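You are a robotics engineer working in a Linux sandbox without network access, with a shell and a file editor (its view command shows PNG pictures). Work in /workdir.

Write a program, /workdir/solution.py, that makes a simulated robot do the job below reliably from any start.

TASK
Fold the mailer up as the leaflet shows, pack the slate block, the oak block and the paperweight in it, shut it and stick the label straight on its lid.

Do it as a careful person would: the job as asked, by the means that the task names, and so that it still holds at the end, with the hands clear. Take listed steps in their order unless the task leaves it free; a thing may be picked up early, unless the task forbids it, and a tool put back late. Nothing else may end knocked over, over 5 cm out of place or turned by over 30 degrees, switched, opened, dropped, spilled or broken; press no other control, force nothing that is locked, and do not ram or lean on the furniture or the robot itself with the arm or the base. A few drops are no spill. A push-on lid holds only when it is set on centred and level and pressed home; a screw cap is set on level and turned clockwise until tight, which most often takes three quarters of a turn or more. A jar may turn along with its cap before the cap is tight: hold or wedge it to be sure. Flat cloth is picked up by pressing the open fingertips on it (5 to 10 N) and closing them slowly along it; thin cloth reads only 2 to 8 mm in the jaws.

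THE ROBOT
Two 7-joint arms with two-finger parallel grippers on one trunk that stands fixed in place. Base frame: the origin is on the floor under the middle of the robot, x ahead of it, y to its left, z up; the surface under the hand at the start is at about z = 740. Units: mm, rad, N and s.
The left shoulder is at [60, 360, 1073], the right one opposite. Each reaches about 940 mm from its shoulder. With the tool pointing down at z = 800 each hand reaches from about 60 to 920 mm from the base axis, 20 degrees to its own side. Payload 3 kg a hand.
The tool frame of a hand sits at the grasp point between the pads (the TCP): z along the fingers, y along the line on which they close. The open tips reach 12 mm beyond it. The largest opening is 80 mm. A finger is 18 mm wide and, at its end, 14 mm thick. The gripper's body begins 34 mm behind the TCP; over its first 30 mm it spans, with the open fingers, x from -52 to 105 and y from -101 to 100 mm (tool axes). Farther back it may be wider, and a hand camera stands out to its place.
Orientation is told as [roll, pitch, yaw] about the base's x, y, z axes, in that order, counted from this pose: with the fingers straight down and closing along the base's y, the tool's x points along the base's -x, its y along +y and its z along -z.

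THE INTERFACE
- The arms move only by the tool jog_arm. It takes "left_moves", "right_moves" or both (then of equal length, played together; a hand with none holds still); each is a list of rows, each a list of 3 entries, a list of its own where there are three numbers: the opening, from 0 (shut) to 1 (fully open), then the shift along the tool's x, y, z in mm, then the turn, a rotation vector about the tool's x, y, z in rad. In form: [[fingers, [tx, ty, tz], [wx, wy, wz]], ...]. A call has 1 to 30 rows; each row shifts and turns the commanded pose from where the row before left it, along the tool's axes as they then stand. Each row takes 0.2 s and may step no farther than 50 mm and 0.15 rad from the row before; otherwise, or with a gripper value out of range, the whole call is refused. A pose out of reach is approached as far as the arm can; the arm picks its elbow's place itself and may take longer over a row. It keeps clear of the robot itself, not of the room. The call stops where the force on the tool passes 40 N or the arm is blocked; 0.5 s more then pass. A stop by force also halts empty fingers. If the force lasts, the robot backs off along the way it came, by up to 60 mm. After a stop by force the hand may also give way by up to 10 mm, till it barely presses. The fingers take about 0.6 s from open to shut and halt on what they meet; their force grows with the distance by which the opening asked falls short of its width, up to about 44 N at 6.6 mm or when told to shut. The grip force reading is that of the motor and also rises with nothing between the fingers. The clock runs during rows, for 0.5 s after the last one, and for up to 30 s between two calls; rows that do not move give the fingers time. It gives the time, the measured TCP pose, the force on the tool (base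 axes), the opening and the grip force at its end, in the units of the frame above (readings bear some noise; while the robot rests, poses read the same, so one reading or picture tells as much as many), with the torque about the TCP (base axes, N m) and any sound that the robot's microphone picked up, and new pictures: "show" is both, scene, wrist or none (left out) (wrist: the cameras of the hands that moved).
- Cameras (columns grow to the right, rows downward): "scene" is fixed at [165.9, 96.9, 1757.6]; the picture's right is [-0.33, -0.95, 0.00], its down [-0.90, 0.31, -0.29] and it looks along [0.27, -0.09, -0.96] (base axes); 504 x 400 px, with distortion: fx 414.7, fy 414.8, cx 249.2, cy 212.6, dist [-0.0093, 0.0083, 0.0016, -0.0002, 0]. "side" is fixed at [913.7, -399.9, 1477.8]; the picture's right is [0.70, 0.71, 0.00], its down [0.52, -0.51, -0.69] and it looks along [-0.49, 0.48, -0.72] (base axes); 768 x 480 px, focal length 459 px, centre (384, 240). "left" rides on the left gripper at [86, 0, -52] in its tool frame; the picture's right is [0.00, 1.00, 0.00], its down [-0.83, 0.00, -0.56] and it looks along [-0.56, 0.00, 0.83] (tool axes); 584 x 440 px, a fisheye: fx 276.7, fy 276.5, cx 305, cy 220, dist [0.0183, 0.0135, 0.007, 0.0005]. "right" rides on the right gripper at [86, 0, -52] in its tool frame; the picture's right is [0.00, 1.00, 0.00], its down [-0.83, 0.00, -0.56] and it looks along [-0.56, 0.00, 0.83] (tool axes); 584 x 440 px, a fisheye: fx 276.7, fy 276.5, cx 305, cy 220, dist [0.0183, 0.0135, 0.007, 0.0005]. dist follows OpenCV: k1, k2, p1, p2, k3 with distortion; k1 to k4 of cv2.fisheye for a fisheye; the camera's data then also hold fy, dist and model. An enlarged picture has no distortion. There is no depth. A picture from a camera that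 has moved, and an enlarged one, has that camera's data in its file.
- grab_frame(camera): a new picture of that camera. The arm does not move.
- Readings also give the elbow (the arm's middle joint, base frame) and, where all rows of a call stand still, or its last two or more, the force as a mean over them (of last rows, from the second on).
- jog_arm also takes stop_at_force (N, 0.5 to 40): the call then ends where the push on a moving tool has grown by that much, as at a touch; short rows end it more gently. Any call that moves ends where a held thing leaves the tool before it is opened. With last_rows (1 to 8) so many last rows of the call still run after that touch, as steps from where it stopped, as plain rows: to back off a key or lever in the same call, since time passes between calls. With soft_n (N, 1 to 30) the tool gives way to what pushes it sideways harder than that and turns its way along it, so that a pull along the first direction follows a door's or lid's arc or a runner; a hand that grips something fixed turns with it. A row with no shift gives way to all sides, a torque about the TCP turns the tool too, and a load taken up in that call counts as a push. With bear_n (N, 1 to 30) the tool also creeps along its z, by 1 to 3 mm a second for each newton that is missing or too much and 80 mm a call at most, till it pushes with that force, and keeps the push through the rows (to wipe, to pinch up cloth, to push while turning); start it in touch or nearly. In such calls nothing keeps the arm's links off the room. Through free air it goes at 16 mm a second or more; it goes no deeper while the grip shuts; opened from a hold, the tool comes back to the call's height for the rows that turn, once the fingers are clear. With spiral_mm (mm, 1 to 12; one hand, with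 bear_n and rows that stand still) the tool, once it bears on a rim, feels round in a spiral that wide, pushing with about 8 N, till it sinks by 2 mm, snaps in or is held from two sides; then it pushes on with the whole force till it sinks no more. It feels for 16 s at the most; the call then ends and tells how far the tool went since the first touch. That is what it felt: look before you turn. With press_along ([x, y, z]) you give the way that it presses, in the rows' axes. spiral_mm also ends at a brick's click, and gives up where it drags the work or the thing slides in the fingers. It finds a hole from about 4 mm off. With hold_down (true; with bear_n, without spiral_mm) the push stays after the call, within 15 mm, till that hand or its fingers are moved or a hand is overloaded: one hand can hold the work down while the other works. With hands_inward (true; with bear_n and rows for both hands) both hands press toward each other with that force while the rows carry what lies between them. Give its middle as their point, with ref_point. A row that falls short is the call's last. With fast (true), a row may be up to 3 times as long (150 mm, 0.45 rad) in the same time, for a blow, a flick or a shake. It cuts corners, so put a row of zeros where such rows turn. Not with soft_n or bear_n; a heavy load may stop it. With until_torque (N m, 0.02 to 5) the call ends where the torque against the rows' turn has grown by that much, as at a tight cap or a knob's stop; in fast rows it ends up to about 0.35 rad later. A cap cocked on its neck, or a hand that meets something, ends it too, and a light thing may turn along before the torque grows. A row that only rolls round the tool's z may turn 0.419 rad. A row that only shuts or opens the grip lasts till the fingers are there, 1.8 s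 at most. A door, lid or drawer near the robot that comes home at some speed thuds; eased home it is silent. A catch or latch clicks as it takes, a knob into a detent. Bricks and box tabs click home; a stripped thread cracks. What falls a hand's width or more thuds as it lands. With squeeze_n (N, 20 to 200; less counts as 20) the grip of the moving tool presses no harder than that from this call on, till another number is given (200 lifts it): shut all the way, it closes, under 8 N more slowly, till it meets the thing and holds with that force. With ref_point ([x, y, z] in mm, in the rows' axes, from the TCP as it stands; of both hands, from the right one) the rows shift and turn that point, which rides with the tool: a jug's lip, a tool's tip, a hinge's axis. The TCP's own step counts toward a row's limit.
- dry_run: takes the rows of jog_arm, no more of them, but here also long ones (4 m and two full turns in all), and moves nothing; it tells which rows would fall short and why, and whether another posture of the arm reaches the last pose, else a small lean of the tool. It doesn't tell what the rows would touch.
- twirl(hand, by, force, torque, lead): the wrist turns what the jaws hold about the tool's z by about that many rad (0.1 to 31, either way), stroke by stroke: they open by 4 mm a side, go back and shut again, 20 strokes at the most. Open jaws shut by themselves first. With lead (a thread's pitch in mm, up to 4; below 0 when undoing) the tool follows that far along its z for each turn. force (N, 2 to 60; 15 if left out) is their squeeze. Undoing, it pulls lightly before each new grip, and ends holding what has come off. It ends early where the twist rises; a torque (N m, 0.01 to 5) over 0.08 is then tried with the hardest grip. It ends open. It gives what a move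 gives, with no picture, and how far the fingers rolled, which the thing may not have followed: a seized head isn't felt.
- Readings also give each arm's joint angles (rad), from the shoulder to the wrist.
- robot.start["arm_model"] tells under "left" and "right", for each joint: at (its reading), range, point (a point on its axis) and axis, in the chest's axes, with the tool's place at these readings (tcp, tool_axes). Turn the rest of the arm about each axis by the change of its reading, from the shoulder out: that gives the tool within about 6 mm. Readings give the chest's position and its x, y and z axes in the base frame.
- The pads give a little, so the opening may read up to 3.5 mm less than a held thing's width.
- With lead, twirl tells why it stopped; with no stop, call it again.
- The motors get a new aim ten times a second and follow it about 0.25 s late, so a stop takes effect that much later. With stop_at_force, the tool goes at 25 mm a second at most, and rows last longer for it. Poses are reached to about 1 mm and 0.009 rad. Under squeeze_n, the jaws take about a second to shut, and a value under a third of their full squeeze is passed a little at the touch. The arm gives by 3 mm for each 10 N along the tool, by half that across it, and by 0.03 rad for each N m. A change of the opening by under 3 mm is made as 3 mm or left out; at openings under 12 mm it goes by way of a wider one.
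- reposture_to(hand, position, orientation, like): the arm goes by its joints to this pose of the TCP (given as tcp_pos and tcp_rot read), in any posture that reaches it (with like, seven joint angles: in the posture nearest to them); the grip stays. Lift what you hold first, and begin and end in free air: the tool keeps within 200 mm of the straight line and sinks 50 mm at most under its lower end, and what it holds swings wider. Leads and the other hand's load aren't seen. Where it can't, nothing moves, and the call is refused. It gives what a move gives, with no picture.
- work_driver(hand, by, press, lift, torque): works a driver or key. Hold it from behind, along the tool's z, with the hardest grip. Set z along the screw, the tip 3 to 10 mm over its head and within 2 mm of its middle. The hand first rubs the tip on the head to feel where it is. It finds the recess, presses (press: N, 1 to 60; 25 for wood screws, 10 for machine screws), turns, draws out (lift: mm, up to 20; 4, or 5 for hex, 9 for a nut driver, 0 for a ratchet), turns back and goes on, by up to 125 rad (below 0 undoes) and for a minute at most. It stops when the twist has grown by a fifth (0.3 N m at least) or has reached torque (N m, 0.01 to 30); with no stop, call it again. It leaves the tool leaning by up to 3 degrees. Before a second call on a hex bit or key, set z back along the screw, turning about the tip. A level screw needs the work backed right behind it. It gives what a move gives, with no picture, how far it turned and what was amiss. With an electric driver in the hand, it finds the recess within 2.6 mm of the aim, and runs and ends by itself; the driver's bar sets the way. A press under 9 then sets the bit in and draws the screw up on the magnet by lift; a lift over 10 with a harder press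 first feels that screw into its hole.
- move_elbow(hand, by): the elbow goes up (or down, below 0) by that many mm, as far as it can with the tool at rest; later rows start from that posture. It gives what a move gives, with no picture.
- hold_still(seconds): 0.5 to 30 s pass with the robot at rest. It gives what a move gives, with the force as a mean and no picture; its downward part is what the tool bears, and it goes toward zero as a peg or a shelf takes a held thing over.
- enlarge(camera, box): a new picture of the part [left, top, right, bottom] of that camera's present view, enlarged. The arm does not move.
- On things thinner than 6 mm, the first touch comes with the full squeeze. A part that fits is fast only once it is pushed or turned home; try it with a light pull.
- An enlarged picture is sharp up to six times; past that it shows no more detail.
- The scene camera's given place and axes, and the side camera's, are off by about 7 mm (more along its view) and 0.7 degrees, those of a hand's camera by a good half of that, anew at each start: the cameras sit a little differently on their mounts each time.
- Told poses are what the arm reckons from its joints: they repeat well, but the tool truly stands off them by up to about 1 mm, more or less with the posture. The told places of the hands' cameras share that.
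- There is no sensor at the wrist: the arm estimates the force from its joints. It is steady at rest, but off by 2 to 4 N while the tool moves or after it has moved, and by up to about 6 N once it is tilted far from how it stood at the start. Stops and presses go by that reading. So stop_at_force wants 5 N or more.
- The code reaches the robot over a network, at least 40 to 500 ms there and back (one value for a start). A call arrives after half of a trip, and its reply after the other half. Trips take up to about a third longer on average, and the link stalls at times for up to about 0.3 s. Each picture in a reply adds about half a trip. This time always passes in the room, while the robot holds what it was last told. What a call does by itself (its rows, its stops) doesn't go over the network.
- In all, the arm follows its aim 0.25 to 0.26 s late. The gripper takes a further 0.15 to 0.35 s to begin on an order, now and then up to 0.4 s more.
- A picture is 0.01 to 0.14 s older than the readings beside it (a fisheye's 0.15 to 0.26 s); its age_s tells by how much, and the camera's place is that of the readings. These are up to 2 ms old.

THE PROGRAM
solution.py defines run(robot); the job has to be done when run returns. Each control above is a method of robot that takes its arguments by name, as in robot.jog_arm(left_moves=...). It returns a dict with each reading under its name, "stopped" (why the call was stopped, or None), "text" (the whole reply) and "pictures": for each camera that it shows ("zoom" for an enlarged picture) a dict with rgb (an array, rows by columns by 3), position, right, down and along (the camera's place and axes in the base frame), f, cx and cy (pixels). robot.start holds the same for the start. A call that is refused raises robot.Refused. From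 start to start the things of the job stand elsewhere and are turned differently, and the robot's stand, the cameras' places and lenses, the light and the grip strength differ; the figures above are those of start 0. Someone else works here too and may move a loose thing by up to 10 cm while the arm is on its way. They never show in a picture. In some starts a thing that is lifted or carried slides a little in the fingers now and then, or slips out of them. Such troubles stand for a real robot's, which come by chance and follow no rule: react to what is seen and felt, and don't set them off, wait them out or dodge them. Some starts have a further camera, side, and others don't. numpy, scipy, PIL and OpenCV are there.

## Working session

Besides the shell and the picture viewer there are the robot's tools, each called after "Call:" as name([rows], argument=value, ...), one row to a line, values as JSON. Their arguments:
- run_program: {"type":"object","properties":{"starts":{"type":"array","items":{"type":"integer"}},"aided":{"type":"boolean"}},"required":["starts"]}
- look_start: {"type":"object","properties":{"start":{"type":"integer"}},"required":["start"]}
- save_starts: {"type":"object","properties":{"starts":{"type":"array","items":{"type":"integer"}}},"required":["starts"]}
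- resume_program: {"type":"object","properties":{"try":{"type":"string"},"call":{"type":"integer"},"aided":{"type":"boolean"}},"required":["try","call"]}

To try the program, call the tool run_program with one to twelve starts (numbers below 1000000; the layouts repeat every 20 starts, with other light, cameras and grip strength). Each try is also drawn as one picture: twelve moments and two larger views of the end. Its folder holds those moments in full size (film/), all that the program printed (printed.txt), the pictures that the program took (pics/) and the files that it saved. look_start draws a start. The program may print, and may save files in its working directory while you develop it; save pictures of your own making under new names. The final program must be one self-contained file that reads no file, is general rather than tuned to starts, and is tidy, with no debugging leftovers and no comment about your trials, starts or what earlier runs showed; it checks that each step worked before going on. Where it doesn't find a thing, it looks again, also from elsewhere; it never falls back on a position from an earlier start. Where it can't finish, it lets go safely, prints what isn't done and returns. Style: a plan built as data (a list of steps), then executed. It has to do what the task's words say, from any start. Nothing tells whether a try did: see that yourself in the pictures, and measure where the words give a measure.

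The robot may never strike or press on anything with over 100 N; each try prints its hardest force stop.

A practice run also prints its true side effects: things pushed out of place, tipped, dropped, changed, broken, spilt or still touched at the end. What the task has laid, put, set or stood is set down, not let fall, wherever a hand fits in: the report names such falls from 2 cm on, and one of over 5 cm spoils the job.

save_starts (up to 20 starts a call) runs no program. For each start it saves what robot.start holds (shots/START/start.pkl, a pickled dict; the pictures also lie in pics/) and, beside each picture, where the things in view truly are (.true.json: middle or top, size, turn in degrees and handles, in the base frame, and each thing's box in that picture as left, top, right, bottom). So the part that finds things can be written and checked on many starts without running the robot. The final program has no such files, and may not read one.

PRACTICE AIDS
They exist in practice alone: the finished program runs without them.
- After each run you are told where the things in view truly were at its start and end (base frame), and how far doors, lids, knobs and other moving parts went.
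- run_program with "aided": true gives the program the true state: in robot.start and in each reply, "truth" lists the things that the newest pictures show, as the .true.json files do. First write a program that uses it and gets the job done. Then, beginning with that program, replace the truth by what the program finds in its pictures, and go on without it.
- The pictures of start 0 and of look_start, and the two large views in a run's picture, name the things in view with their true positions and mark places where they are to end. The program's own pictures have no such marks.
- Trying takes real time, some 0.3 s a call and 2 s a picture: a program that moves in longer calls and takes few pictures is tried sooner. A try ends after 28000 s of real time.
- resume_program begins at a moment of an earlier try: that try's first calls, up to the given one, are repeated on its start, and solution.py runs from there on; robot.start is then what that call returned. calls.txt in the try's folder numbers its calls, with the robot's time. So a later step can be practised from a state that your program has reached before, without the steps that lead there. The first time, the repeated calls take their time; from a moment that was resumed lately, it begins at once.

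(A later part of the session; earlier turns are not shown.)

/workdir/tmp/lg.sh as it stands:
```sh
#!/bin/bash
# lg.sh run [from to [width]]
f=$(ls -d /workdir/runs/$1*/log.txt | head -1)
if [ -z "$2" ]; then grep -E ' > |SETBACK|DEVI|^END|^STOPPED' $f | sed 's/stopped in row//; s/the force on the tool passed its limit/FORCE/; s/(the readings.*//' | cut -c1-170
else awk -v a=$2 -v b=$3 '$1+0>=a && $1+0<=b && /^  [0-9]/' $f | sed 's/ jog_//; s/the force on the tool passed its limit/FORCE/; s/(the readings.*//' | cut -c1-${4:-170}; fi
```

View /workdir/runs/113_start258/film.png

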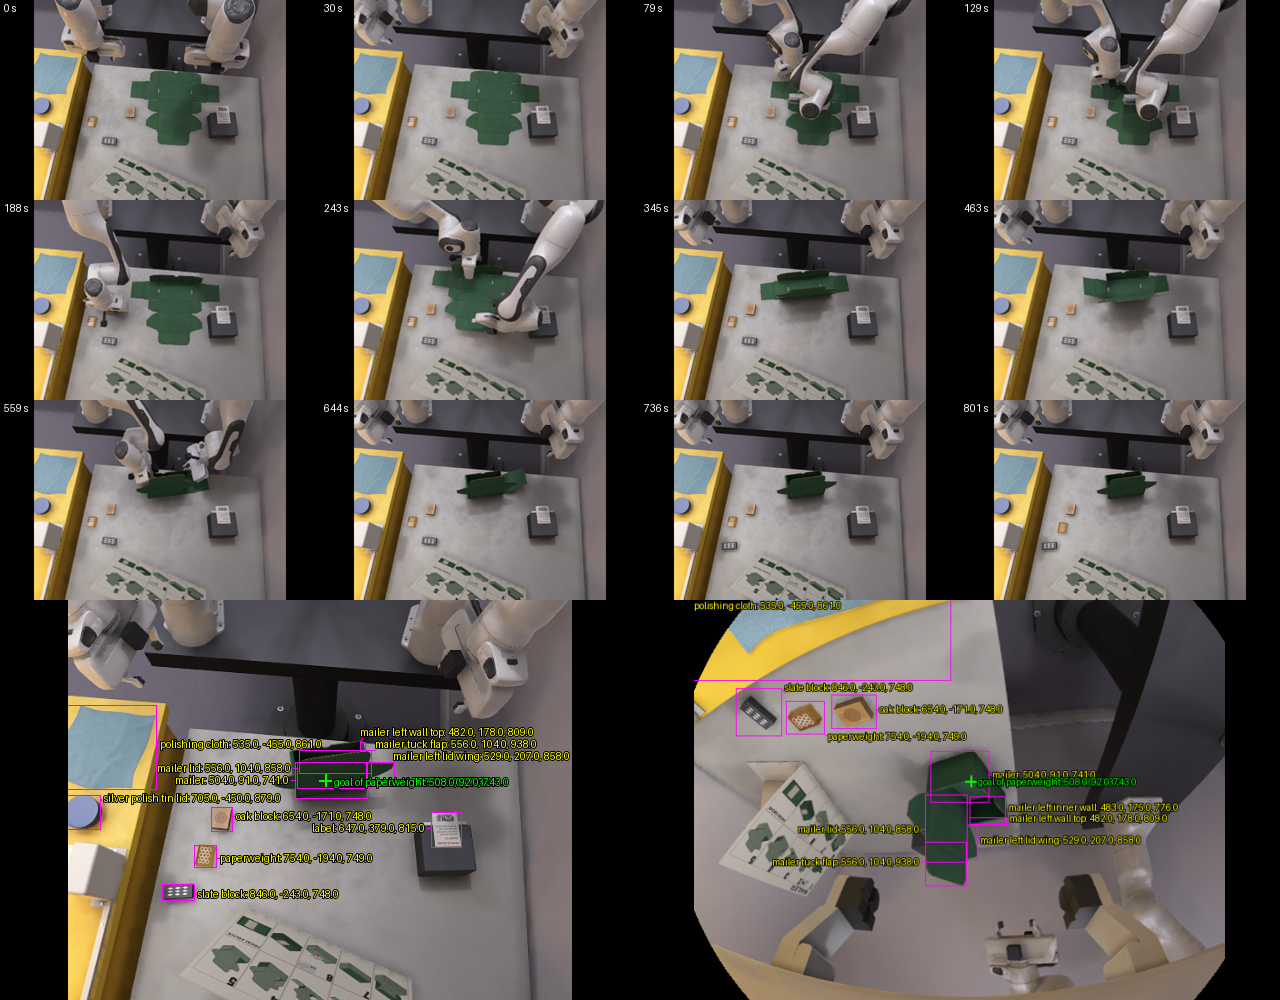

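```bash
cd /workdir; ls; wc -l src/*; cat final.sh
```

```text
__pycache__
aid.sh
chk.py
dev.sh
exp.sh
fake.py
fakeall.sh
final.sh
kin.py
lib.py
log.txt
old
pics
runs
shots
solution.py
src
start0
tmp
vis0.py
   285 src/10_geo.py
   153 src/15_model.py
   149 src/20_steps.py
    71 src/25_arms.py
   262 src/30_vision.py
   272 src/35_eyes.py
   364 src/40_folds.py
   150 src/45_pack.py
   306 src/50_plan.py
   159 src/60_job.py
  2171 total
#!/bin/bash
cd /workdir; cat src/[1-6]*.py > solution.py
grab_frame replies have no readings. Each run reply costs ~2.5k tokens a start: keep prints out (log.txt in the run folder; grep '>' for the tasks).
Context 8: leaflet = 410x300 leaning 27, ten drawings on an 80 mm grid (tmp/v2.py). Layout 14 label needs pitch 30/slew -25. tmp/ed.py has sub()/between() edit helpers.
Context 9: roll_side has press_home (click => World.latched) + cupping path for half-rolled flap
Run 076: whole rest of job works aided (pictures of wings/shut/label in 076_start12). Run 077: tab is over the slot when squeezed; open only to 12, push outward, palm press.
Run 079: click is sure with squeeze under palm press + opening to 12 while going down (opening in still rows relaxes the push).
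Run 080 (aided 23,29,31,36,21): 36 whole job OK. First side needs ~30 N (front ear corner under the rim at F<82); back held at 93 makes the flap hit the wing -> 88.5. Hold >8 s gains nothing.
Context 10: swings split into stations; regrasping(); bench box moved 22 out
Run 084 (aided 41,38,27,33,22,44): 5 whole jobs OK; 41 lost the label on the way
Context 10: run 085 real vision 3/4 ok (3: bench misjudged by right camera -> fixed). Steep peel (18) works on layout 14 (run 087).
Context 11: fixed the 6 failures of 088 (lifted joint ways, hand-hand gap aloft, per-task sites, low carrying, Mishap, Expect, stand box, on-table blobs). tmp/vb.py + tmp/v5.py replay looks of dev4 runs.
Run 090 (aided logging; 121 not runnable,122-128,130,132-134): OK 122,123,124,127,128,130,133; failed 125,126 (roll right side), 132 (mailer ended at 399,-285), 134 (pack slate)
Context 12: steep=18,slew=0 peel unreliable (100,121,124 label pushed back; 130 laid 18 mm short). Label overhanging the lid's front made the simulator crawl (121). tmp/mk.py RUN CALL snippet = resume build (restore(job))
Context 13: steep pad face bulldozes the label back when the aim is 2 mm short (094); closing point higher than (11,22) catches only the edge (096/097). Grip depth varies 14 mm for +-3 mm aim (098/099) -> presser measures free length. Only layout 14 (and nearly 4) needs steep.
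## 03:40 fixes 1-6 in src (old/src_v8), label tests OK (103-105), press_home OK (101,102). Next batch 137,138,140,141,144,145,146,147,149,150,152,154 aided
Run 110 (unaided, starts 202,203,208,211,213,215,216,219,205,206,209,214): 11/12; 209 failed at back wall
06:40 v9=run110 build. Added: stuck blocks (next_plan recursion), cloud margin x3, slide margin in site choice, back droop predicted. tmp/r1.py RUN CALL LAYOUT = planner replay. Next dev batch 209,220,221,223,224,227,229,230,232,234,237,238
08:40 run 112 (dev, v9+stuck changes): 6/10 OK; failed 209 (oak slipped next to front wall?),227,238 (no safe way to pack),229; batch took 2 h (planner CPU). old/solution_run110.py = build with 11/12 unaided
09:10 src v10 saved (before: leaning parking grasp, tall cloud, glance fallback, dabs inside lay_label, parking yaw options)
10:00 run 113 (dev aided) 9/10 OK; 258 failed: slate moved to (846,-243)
```

```bash
cd /workdir; cat src/45_pack*; cat src/50_plan*
```

```text
# ================================================================ plans for the blocks and the label

CARRY = 60., 140., HIGH     # heights for carrying a block, the lowest that is clear being the best
OVER_WALLS, ON_RIMS = 104., 35.5    # heights of the hand when a block in it clears the walls, and when its palm lies on them

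# The hand is too wide to let a block go nearer than 28 mm to a side wall, so the second one pushes the first aside.
# name: (how far the fingertips reach down its sides, where along the floor it goes down and then where it is left)
PACKING = {'slate block': (11, [-39]), 'oak block': (6, [18, -12]), 'paperweight': (12, [36])}


def gripped_size(name, camera):
    """The block's extent along the jaws' pads and between them."""
    return BLOCKS[name][:2] if camera % 180 == 0 else BLOCKS[name][1::-1]


def block_grasp(world, name, camera, depth, lean=0):
    """The jaws astride the block, opened as far as its neighbours allow. A leaning hand reaches further."""
    place, R = world.blocks[name], attitude(camera, lean, camera + 180)
    others = [block_box(*other) for other in world.blocks.items() if other[0] != name]
    for opening in np.minimum(gripped_size(name, camera)[1] + vec(24, 18, 12, 8), FULL):
        fingers = place.points([R @ (x, y * (opening / 2 + 14), -8) for x in (-9, 0, 9) for y in (-1, 1)])
        if clearance(as_balls(fingers), others) > 4:
            break
    return vec(0, 0, BLOCKS[name][2] + 12 - depth + lean / 10), R, opening


def carrying(place, name, camera):
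    return Aloof(place, [(x, y, 6, 14) for x, y in rectangle(*np.subtract(gripped_size(name, camera), 24))])


def at_height(pose, z, opening=None):
    return vec(*pose[0][:2], z), pose[1], pose[2] if opening is None else opening


def set_block_down(hand, grasp, height):
    held = opened(grasp, 0)
    return [move(hand, [at_height(held, height), shifted(held, z=25)], 25), move(hand, shifted(held, z=9), 8), Touch(hand, held),
            move(hand, shifted(held, z=.5), 2), move(hand, shifted(grasp, z=.5), 2), move(hand, shifted(grasp, z=40), 15)]


def take_block(world, name, hand, camera, height, depth=13, lean=0):
    place, grasp, width = world.blocks[name], block_grasp(world, name, camera, depth, lean), gripped_size(name, camera)[1]
    return [carrying(place, name, camera), Reach(hand, backed(grasp, 125), HIGH), Call(lambda job: job.glance_at_block(hand, name)),
            move(hand, at_height(grasp, 45), 30), move(hand, grasp, 4), *grip(hand, grasp, width - 4, width + 2),
            PutBack(hand, [Within(place), *set_block_down(hand, grasp, height)]), move(hand, at_height(grasp, height, 0), 20)]


def half_way(place, R, height, frame, goal):
    """A pose between the lifted block and its goal. It settles which way round the hand turns, should the block lie a little otherwise."""
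    return part_way(frame.local_pose(place.pose((height * Z, R, 0))), goal, .5)


def park_block(world, name, hand, camera, height, spot, lean=0):
    grasp = block_grasp(world, name, camera, 13, lean)
    return [*take_block(world, name, hand, camera, height, 13, lean), carrying(spot, name, camera),
            move(hand, half_way(world.blocks[name], grasp[1], height, spot, at_height(grasp, height, 0)), 25), *set_block_down(hand, grasp, height)]


def pack_block(world, name, hand, camera, height):
    """Brings a block in from the front and lowers it as far as the hand goes in."""
    def over(x, z, opening=0, y=-6):
        return vec(x, y, z), attitude(-90), opening

    def is_inside(job):
        """The palm lies on the rims or, a little higher, the block on one that lies askew."""
        if not -3 < job.offset[hand][2] < 16:
            raise Setback(f'the {name} did not go in')

    (depth, stops), place, parted = PACKING[name], world.blocks[name], BLOCKS[name][1] + 5
    (x, y, _), high = world.mailer.local(place.origin), max(height, OVER_WALLS)
    nearing = [over(x, height, y=min(y, -70)), over(np.clip(x, -200, 200), high, y=np.clip(y, -140, -70))]
    nearing.insert(0, half_way(place, attitude(camera), height, world.mailer, nearing[0]))
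    entering = [over(stops[0], high, y=-70), over(stops[0], OVER_WALLS, y=-70), over(stops[0], OVER_WALLS)]
    putting_back = [move(hand, (nearing + entering)[::-1], 20), Within(place), *set_block_down(hand, block_grasp(world, name, camera, depth), height)]
    return [*take_block(world, name, hand, camera, height, depth), carrying(world.mailer, name, camera), move(hand, nearing, 25),
            Within(world.mailer), PutBack(hand, putting_back), move(hand, [*entering, over(stops[0], 68)], 20),
            move(hand, over(stops[0], ON_RIMS + 8), 5, stop_at_force=8), Touch(hand, over(stops[0], ON_RIMS)), Call(is_inside),
            move(hand, [over(x, ON_RIMS + 1.5) for x in stops], 4), move(hand, over(stops[-1], ON_RIMS + 1.5, parted), 4),
            move(hand, over(stops[-1], 110, parted), 15)]


LABEL_PADS = rot(X, 45) @ attitude(0)


def peel_label(hand, R, steep):
    """The lower pad bends the label's free end up along its arc, so that the jaws can shut on it clear of the feeder.
    It starts well under that end, which it would otherwise push back."""
    def pad(y, z, opening=30 + 1.7 * steep):
        lower = rot(X, -steep) @ LABEL_PADS @ vec(0, finger_towards(LABEL_PADS, -Z) * opening / 2, -3)
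        return vec(0, y - LABEL_LENGTH / 2, FEEDER_TOP + z) - lower, rot(X, -steep) @ R, opening

    under = 1.5 + .3 * steep
    arc = [pad(*at) for at in np.linspace((under + 1, 9, 30 + 1.7 * steep), (7 + .25 * steep, 18 + .1 * steep, 30), 6)]
    return [Reach(hand, pad(.5 * steep - 40, 70), 200), Call(lambda job: job.glance_at_label(hand)), move(hand, pad(-22, 30), 20),
            move(hand, [pad(-22, -5 - under / 2), pad(under, -5 - under / 2)], 8), move(hand, arc, 2), *grip(hand, arc[-1], 0, 1.5),
            move(hand, pad(40, 85, 0), 4), move(hand, pad(1.5 * steep, 150, 0), 15), Call(lambda job: job.check_feeder(hand))]


def dabs_along(x, bearing, lean):
    return [tip_at(vec(x, y, 68 + .03 * y), -Z, attitude(bearing, lean, bearing), 16) for y in (15, 0, -15, -30, 32)]


def dabbing(hand, dabs):
    return [step for dab in dabs for step in (move(hand, shifted(dab, z=7), 8), *bear_down(hand, dab, 9), move(hand, shifted(dab, z=7), 5))]


def lay_label(hand, R, presser, x, bearing):
    """Lowers the label far end first, pins that end, lets the near end go and dabs it all down."""
    def rising(slope):
        return rot(X, -slope) @ -Y

    def held(slope, length, opening=0):
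        return far_end + length * rising(slope) + 3 * LABEL_PADS[:, 2], R, opening

    def lower(job):
        """The jaws take more of the label at one time than at another, so the pinning hand looks how far it hangs out of them."""
        surplus = job.eyes.label_end(presser, job.frame, far_end + aloft, -rising(49))
        if surplus is None:
            job.world = replace(job.world, peeled=None, feeder=NOWHERE)
            raise Mishap('the label is not in the jaws')
        job.move({hand: [shifted(held(49, 85 + surplus), z=aloft[2])]}, 8)
        job.move({hand: [held(slope, length + surplus) for slope, length in ((49, 85), (44, 85), (35, 84.5), (25, 83))]}, 4)
        job.offset[hand] = surplus * rising(18)

    far_end, aloft = vec(x, 42, 69.5), vec(0, 20, 18)
    pin, parted = tip_at(vec(x, 26, 69), -Z, attitude(bearing, 45, bearing), 16), shifted(held(18, 82, 16), 0, 5.6, 5.6)
    return [Reach(hand, shifted(held(49, 85), *aloft), 200), Reach(presser, shifted(backed(pin, 110), z=85), 200),
            Call(lower), move(hand, held(18, 82), 4),
            move(presser, backed(pin, 40), 25), move(presser, shifted(pin, z=8), 8), *bear_down(presser, pin, 10),
            note(peeled=None), move(hand, parted, 4), move(hand, shifted(parted, y=-36), 2), move(hand, backed(shifted(parted, y=-40), 90), 15),
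            let_up(presser, pin), *dabbing(presser, dabs_along(x, bearing, 38)), move(presser, backed(pin, 120), 25)]


def stick_label(world, side, worker, holder, skew, slew, steep):
    """`skew` turns the pinning hand aside, `slew` and `steep` the carrying one, for the sake of their arms."""
    worker, side, slew = grasp = world.peeled or (worker, side, slew)
    R, holder = LABEL_PADS @ rot(Y, slew), HANDS[worker == 'left']
    peel = [] if world.peeled else [Aloof(world.feeder.seen_from(side), ()), *peel_label(worker, R, steep), note(peeled=grasp)]
    return [*peel, Within(world.mailer.seen_from(side)),
            *lay_label(worker, R, holder, 15 * side, 90 + skew * side * (1 if holder == 'left' else -1))]


def press_label(world, hand, bearing):
    dabs = dabs_along(0, bearing, 10)
    return [Within(world.label), Reach(hand, shifted(dabs[0], z=25), HIGH), *dabbing(hand, dabs)]


REST = {'left': (vec(430, 320, 320), attitude(150), FULL), 'right': (vec(430, -290, 320), attitude(215), FULL)}


# ================================================================ the job, as a list of tasks

# A task's build(world, **way) gives its steps; its leeway is how much nearer to the fixtures it has to take the hands (mm).
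# A stage is done in one place, best near its site: x, and y from the bench.
Task = namedtuple('Task', 'name done build ways result leeway', defaults=[0])
Stage = namedtuple('Stage', 'site tasks')
Plan = namedtuple('Plan', 'name way margin steps postures reach outcome')


def fold(name, done, build, ways, result):
    def in_place(world, side, **way):
        return [Within(world.mailer.seen_from(side)), *build(mirrored_angles(world.angles, side), **way)]
    return Task(name, done, in_place, ways, lambda world: world.folded(result))


def past(least, *panels):
    return lambda world: all(world.angles[panel] >= least for panel in panels)


def at_end(*ends):
    """The hand on the side of that end works there, and the other one holds."""
    return [dict(side=end, holder=HANDS[end < 0], worker=HANDS[end > 0]) for end in ends]


def any_way(**choices):
    return [dict(side=side, holder=holder, worker=worker, **dict(zip(choices, values)))
            for values in product(*choices.values()) for side in (1, -1) for holder, worker in (HANDS, HANDS[::-1])]


def grasps(*cameras):
    return [dict(hand=hand, camera=camera, height=height) for height in CARRY for hand in HANDS[::-1] for camera in cameras]


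def side_wall(name, end):
    def with_ears_in(world):
        """Folding its ear pushes a loose back wall outward."""
        return world.folded({**dict.fromkeys(ears, 87), 'back': world.angles['back'] if world.latched else 64})

    ears, outer = [('front ear', end), ('back ear', end)], ('outer', end)
    ears_in = fold(f'fold the {name} ears in', lambda world: past(68, *ears)(world) or past(22, outer)(world), fold_ears, at_end(end), {})
    roll = fold(f'roll the {name} side in', lambda world: world.locked(end), roll_side, at_end(end), {})
    return [ears_in._replace(result=with_ears_in),
            fold(f'raise the {name} side', past(22, outer), raise_side, at_end(end), {outer: 38}),
            roll._replace(result=lambda world: world.with_latched(end))]


def packing(name):
    def without(world):
        return replace(world, blocks={other: place for other, place in world.blocks.items() if other != name})
    return Task(f'pack the {name}', lambda world: name not in world.blocks, partial(pack_block, name=name), grasps(0, 180), without)


WINGS = ('wing', 1), ('wing', -1)

JOB = [
    Stage(None, [
        fold('loosen the front wall', past(7, 'front'), loosen_front, any_way(turn=(0, 25, -25)), {'front': 14}),
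        fold('raise the front wall', past(68, 'front'), raise_front, any_way(turn=(0, 25), skew=(1, -1)), {'front': 82})]),
    Stage((460, 350), [
        fold('raise the back wall', past(55, 'back'), raise_back, at_end(1, -1), {'back': 78})]),
    Stage((475, 425), side_wall('right', 1)),
    Stage((490, 385), side_wall('left', -1)),
    Stage((490, 385), [
        *map(packing, BLOCKS),
        fold('crease the tuck', past(25, 'tuck'), crease_tuck,
             [dict(side=1, holder='right', worker='left'), dict(side=-1, holder='left', worker='right')], {'tuck': 42}),
        fold('crease the lid', past(17, 'lid'), crease_lid,
             [dict(side=1, worker='left'), dict(side=-1, worker='right')], {'lid': 35, 'tuck': 36}),
        fold('crease the left wing', past(20, WINGS[1]), crease_wing, at_end(-1), {WINGS[1]: 34, 'lid': 28}),
        fold('crease the right wing', past(20, WINGS[0]), crease_wing, at_end(1), {WINGS[0]: 34, 'lid': 26}),
        fold('put the wings in', past(75, *WINGS), put_wings_in, at_end(1), {**dict.fromkeys(WINGS, 88), 'lid': 39, 'tuck': 40}),
        fold('shut the lid', past(85, 'lid'), shut_lid, at_end(-1, 1), {'lid': 91, 'tuck': 90}),
        Task('lay the label on', lambda world: world.label, stick_label,
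             any_way(steep=(0, 18), slew=(0, 22, -22, 45, -45), skew=(25, 45, 0)),
             lambda world: replace(world, label=world.mailer, peeled=None, pressed=True), leeway=8),
        Task('press the label down', lambda world: world.label and world.pressed, press_label,
             [dict(hand=hand, bearing=bearing) for bearing in (-90, -65, -115, 90, 65, 115) for hand in HANDS],
             lambda world: replace(world, pressed=True))]),
]


# ================================================================ choosing where and how to do a task

def lookout(hand, target, roll=0):
    """A pose, clear of the work, from which the hand's camera sees the target."""
    position = REST[hand][0]
    away = position[:2] - (target.x, target.y)
    bearing = np.degrees(np.arctan2(away[1], away[0]))
    slant = np.degrees(np.arctan2(np.linalg.norm(away) + 86, position[2] + 30))
    return position, attitude(bearing + roll, max(0, slant - 27), bearing), FULL


SHOULDERS = (60, -360), (60, 360)
MARGINS, COSTS = (-60, 4, 16), (332, 12, 0)     # what it counts against a site that a task there has so small a margin (mm)


def shortfall(plans):
    return sum(np.interp(plan.margin, MARGINS, COSTS) for plan in plans)


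class Planner:
    GOOD = 20.      # a margin, in mm, that leaves nothing to be wished

    def __init__(self, arms, linkages):
        self.arms, self.linkages = arms, linkages
        self.accepted = {}          # for each run of tasks, by its last, the shortfall at the best site that was found
        self.chosen = {}            # for each task, its site and how many tasks are to be done there
        self.known = {}             # for each task, the best way last found and its margin
        self.refusals = Counter()   # for each task, how often it has ruled out a site
        self.regrasped = Counter()  # for each block, how often it was set down anew for a better grasp
        self.failures = []          # task, way and where the mailer stood
        self.stuck = ()             # the blocks that cannot be moved aside from where the mailer stands

    def distrust(self, plan, world):
        self.failures.append((plan.name, plan.way, world.mailer))
        self.chosen.clear()

    def obstacles(self, world, outcome):
        return world.fixtures() + [block_box(name, place) for name, place in world.blocks.items()
                                   if name in self.stuck and outcome.blocks.get(name) is place]

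    def rehearse(self, world, task, way, at_least):
        outcome = task.result(world)
        steps = task.build(world, **way)
        used = {step.hand for step in steps if isinstance(step, Reach)}
        steps += [Expect(outcome), Within(BASE), *[Reach(hand, lookout(hand, outcome.mailer), HIGH) for hand in HANDS if hand in used]]
        failed = sum((name, tried) == (task.name, str(way)) and site.distance(world.mailer) < 40 for name, tried, site in self.failures)
        rehearsal, fixtures, doubt = Rehearsal(steps, self.arms.aim), world.fixtures(), 10 * failed + way.get('height', 0) / 40 + way.get('steep', 0) / 1.3
        (reach, aloof), cloud = rehearsal.hand_balls(), cKDTree(world.mailer.points(mailer_points(world.angles)))
        margin, postures = min(clearance(reach, self.obstacles(world, outcome)) + task.leeway, self.GOOD + 5), None
        if aloof.any():
            tall = cKDTree([Z, *cloud.data[cloud.data[:, 2] > TABLE + 75]])     # a touch there tips the mailer over
            margin = min(margin, cloud_clearance(reach[aloof], cloud) + 6, 3 * (cloud_clearance(reach[aloof], tall) - 9))
        if margin - doubt > at_least:
            arm_margin, postures = rehearsal.choose(self.linkages, self.arms.joints(), fixtures, cloud, at_least + doubt)
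            margin = min(margin, arm_margin)
        return Plan(task.name, str(way), margin - doubt, steps, postures, reach, outcome)

    def best_way(self, world, task, at_least=-60.):
        """The first way of doing a task that keeps a good margin, or else the best one; None if none is above `at_least`.
        The way that was best before is tried first, and is kept if what limits it has not changed."""
        best, (known_way, known_margin) = None, self.known.get(task.name, (None, np.inf))
        for way in sorted(task.ways, key=lambda way: str(way) != known_way):
            plan = self.rehearse(world, task, way, at_least)
            if plan.postures and plan.margin > at_least:
                best, at_least = plan, plan.margin + 1
                self.known[task.name] = plan.way, plan.margin
            if plan.way == known_way and abs(plan.margin - known_margin) < .1 or best and best.margin > self.GOOD + 3:
                break
        return best

    def all_in_turn(self, world, tasks, allowed):
        """Plans for these tasks, or None if their shortfall is more than is allowed. Those that were tight before are tried first."""
        worlds, plans = [world], {}
        for task in tasks:
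            worlds.append(task.result(worlds[-1]))
        for task, before in sorted(zip(tasks, worlds), key=lambda pair: -self.refusals[pair[0].name]):
            at_least = np.interp(allowed - shortfall(plans.values()), COSTS[::-1], MARGINS[::-1])
            plan = plans[task.name] = self.best_way(before, task, at_least)
            if not plan:
                self.refusals[task.name] += 1
                return None
        return [plans[task.name] for task in tasks]

    def free_room(self, world, places):
        """The least room round the mailer in these places, where its floor has to be on the table."""
        points, floor = mailer_points(world.angles), np.c_[rectangle(186, 103), np.zeros(4)]
        outline = np.vstack([place.points(points) for place in places])
        nearest = min(place.points(floor)[:, 0].min() for place in places)
        return min(clearance(as_balls(outline), self.obstacles(world, world)), nearest - world.edge)

    def sites(self, world, stage):
        """Places with room for the mailer: close together near the stage's site, and sparser further off."""
        x, y = max(stage.site[0], world.edge + 75), world.bench + stage.site[1]
        offsets = sorted(product(range(-120, 151, 30), range(-180, 91, 30), range(-24, 25, 12)),
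                         key=lambda offset: np.linalg.norm(np.multiply(offset, (1, 1.2, 5))))
        sites = [Place(x + dx, y + dy, turn - 90) for dx, dy, turn in offsets]
        sites = [site for site in sites if self.free_room(world, [site]) > 15]
        return (sites[:30] + sites[30::3])[:100]

    def route(self, world, goal):
        """Places through which the mailer can be drawn to the goal."""
        def through(*places):
            legs = zip(places, places[1:])
            return [a.towards(b, share) for a, b in legs
                    for share in np.linspace(0, 1, 2 + int(max(a.distance(b) / 25, abs(a.turn_to(b)) / 7)))[1:]]

        start = world.mailer
        needed = min(15, self.free_room(world, [start]) - 1)
        ways = [through(start, goal)]
        if self.free_room(world, ways[0]) < needed:
            middle = start.towards(goal, .5)
            ways += [through(start, Place(middle.x + dx, middle.y + dy, start.towards(goal, share).yaw), goal)
                     for dx, dy, share in product(range(-100, 101, 50), range(-100, 101, 50), (0, .5, 1))]
        return max(ways, key=lambda way: min(self.free_room(world, way), needed) - .1 * len(way))

    def sliding(self, world, way):
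        ways = [dict(side=side, holder=holder) for side, holder in ((1, 'left'), (-1, 'right'), (1, 'right'), (-1, 'left'))]
        return self.best_way(world, Task('slide the mailer', None, partial(slide, way=way), ways, lambda before: replace(before, mailer=way[-1])))

    def best_site(self, world, stage, tasks):
        """Where these tasks can best be done in turn, and their least margin there."""
        site, plans = world.mailer, self.all_in_turn(world, tasks, COSTS[0])
        least = shortfall(plans) + max(0, -self.free_room(world, [site])) if plans else COSTS[0]
        if least > self.accepted.get(tasks[-1].name, 0) + 10:
            least -= 8
            for tried, other in enumerate(self.sites(world, stage)):
                if least <= .4 * tried:
                    break
                there = self.all_in_turn(replace(world, mailer=other), tasks, least)
                sliding = there and self.sliding(world, self.route(world, other))
                if sliding and shortfall([sliding, *there]) < least:
                    site, plans, least = other, there, shortfall([sliding, *there])
            self.accepted[tasks[-1].name] = least
        return site, min(plan.margin for plan in plans) if plans else MARGINS[0]

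    def choose_site(self, world, stage, tasks):
        """Where the mailer is to stand for the first of these tasks and, if one place serves them all, for the others; and their plans there."""
        def is_movable(state):
            return stage.site and state.angles['lid'] < 15

        name = tasks[0].name
        if is_movable(world) and name not in self.chosen:
            site, margin = self.best_site(world, stage, tasks)
            if margin < MARGINS[1] and len(tasks) > 1 and is_movable(tasks[0].result(world)):
                tasks = tasks[:1]
                site = self.best_site(world, stage, tasks)[0]
            self.chosen[name] = site, len(tasks)
        site, count = self.chosen[name] if is_movable(world) else (world.mailer, 1)
        if site.distance(world.mailer) < 8 and abs(site.turn_to(world.mailer)) < 4:
            site = world.mailer
        there = replace(world, mailer=site)
        return site, self.all_in_turn(there, tasks[:count], COSTS[0]) or self.all_in_turn(there, tasks[:1], COSTS[0])

    @staticmethod
    def room_for(world, places, plans):
        """Balls that cover the room which the mailer and the hands need close above the table."""
        points = mailer_points(world.angles)
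        balls = np.vstack([np.empty((0, 4))] + [as_balls(place.points(points)) for place in places]
                          + [plan.reach for plan in plans if len(plan.outcome.blocks) == len(world.blocks)])
        return balls[balls[:, 2] - balls[:, 3] < TABLE + 35]

    def parking(self, world, name, needed, wanted):
        """A plan that takes a block out of the room that is needed next and, if it can, of that wanted later."""
        def stretch(points, shoulder):
            distance = np.linalg.norm(points[..., :2] - shoulder, axis=-1)
            return np.interp(distance, [0, 380, 660, 740, 1240], [380, 0, 0, 25, 525])

        others, here = [block_box(*other) for other in world.blocks.items() if other[0] != name], world.blocks[name].origin
        spots = level_grid(np.arange(world.edge + 55, world.leaflet.x, 25), world.bench + np.arange(60, TABLE_WIDTH, 25), 10).reshape(-1, 3)
        balls = np.c_[spots, np.full(len(spots), 40)][:, None]
        spots, balls = (values[(gap(balls, needed) > 15) & (clearance(balls, others) > 0)] for values in (spots, balls))
        merits = (np.clip(gap(balls, wanted), -10, 25) + 3 * np.minimum(clearance(balls, others), 25)
                  + 1.5 * np.minimum(clearance(balls, world.fixtures()), 85) - .1 * np.linalg.norm(spots - here, axis=1)
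                  + .3 * np.minimum(np.linalg.norm(spots - world.mailer.origin, axis=1), 330)
                  - .6 * np.minimum(*[stretch(spots, shoulder) + stretch(here, shoulder) for shoulder in SHOULDERS]))
        square = 90 * round(world.blocks[name].yaw / 90)
        best, leans = None, (0, 25) if min(np.linalg.norm(here[:2] - SHOULDERS, axis=1)) > 750 else (0,)
        for tried in range(min(16, len(spots))):
            point = spots[merits.argmax()]
            merits -= np.interp(np.linalg.norm(spots - point, axis=1), [0, 10, 100], [999, 30, 0])
            for camera, spot in product((0, 90), turned_about(point, square + vec(0, 90, -90))):
                ways = [dict(way, lean=lean) for lean in leans for way in grasps(camera, camera + 180)]
                task = Task(f'move the {name} aside', None, partial(park_block, name=name, spot=spot), ways,
                            lambda before: replace(before, blocks={**before.blocks, name: spot}))
                best = self.best_way(world, task, best.margin + 2 if best else -20) or best
                if best and best.margin >= self.GOOD - 5 - tried:
                    return best
        return best

    def regrasping(self, world):
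        """A plan that sets a block down anew if, where it lies, it is hard to take the way it is packed."""
        room = self.room_for(world, [world.mailer], [])
        for name in world.blocks:
            taking = self.best_way(world, Task(f'take the {name}', None, partial(take_block, name=name), grasps(0, 180), replace))
            margin = taking.margin if taking else MARGINS[0]
            plan = margin < 3 and self.regrasped[name] < 3 and self.parking(world, name, room, room)
            if plan and plan.margin > margin + 8:
                self.regrasped[name] += 1
                return plan
        return None

    def next_plan(self, world, stage, stuck=()):
        """What to do next for this stage: clear a block away, slide the mailer, or its next task."""
        tasks, self.stuck = [task for task in stage.tasks if not task.done(world)], stuck
        regrasping = stage is JOB[-1] and not stuck and self.regrasping(world)
        if regrasping:
            return regrasping
        site, plans = self.choose_site(world, stage, tasks)
        way = [world.mailer]
        if plans and site is not world.mailer:
            way += self.route(world, site)
            plans.insert(0, self.sliding(world, way[1:]))
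        if not plans or not plans[0]:
            return None
        needed = self.room_for(world, way if len(way) > 1 else [], plans if len(way) > 1 or not stage.site else plans[:1])
        for name, place in world.blocks.items():
            if name not in stuck and len(needed) and clearance(needed, [block_box(name, place)]) < (8 if len(way) == 1 else 14):
                parking = self.parking(world, name, needed, np.vstack([needed, self.room_for(world, way[-1:], plans)]))
                if parking:
                    return parking
                self.chosen.clear()
                return self.next_plan(world, stage, (*stuck, name)) or plans[0]
        return plans[0]
```

```bash
cd /workdir; cat tmp/r2.py; tmp/lg.sh 113_start258 | tail -40; ls runs/113_start258 | tail -20
```

```text
"""one planning step from a saved world, with the margins of each way: python3 tmp/r2.py RUN CALL LAYOUT code"""
import sys, time
ARGS = sys.argv[1:]; __name__ = 'x'
exec(open('/workdir/tmp/fake3.py').read())
d = glob.glob(f'/workdir/runs/{ARGS[0]}*')[0]; N = int(ARGS[2]); LOG = open('/workdir/tmp/r1.log', 'w')
W = unplain(pickle.load(open(f'{d}/w{ARGS[1]}.pkl', 'rb'))['world'])
world_of = lambda n: W
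print('mailer', pl(W.mailer), 'edge', W.edge, 'bench', W.bench, 'leaflet', pl(W.leaflet), 'feeder', pl(W.feeder), {n: pl(p) for n, p in W.blocks.items()})
job = Job(Fake(N)); job.eyes.survey(job); P = job.planner; TASKS = {t.name: t for s in JOB for t in s.tasks}
def why(world, task, way):
    plan = _rehearse(P, world, task, way, -900); R = Rehearsal(plan.steps, P.arms.aim); reach, aloof = R.hand_balls(); cloud = cKDTree(world.mailer.points(mailer_points(world.angles)))
    print(task.name, list(way.values()), f'm={plan.margin:.0f} boxes', [round(float(clearance(reach, [b]))) for b in world.fixtures()], 'cloud', round(float(cloud_clearance(reach[aloof], cloud))) if aloof.any() else None,
          'arm', round(float(R.choose(P.linkages, P.arms.joints(), world.fixtures(), cloud)[0])))
    return plan
exec(ARGS[3])
23 t=30 (523,148,-88) [] > loosen the front wall  1,l,r,0 m=25 (1r 0s)
51 t=101 (522,149,-88) [F=14] > raise the front wall  1,l,r,0,1 m=25 (1r 0s)
79 t=155 (522,149,-87) [F=82] > move the oak block aside ['(655,-170,0)'] r,0,60.0,0 m=24 (8r 9s)
100 t=195 (522,149,-87) [F=82] > slide the mailer (475,45,-90) 1,l m=25 (2r 1s)
115 t=218 (476,44,-90) [F=82] > raise the back wall  -1,r,l m=20 (1r 1s)
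160 t=305 (472,43,-89) [F=82 B=78 L=3] > slide the mailer (505,90,-78) 1,l m=25 (39r 21s)
174 t=345 (505,91,-78) [F=82 B=76 L=3] > fold the right ears in  1,l,r m=13 (3r 1s)
212 t=416 (506,91,-77) [F=82 B=63 rFe=87 rBe=87] > raise the right side  1,l,r m=17 (4r 2s)
239 t=463 (507,91,-77) [F=82 B=64 K=7 rFe=87 rBe=87 rO=37] > roll the right side in  1,l,r m=25 (2r 1s)
275 t=529 (504,91,-77) [F=89 B=89 rI=90] > fold the left ears in  -1,r,l m=25 (6r 2s)
313 t=603 (505,91,-76) [F=89 B=89 rI=90 lFe=87 lBe=87] > raise the left side  -1,r,l m=25 (4r 2s)
334 t=644 (505,91,-76) [F=89 B=89 rI=90 lFe=87 lBe=87 lO=37] > roll the left side in  -1,r,l m=25 (2r 1s)
369 t=704 (506,91,-75) [F=89 B=89 rI=90 lI=90] > move the slate block aside ['(755,-170,90)'] r,0,60.0,25 m=19 (36r 2s)
   SETBACK call 377 step 6C: the right jaws shut to 0 mm
387 t=736 (505,91,-75) [F=89 B=89 rI=90 lI=90] > move the paperweight aside ['(755,-195,-180)'] r,270,60.0,0 m=19 (2377r 95s)
log.txt
looks.pkl
pics
printed.txt
solution.py
w100.pkl
w115.pkl
w160.pkl
w174.pkl
w212.pkl
w23.pkl
w239.pkl
w275.pkl
w313.pkl
w334.pkl
w369.pkl
w387.pkl
w411.pkl
w51.pkl
w79.pkl
```

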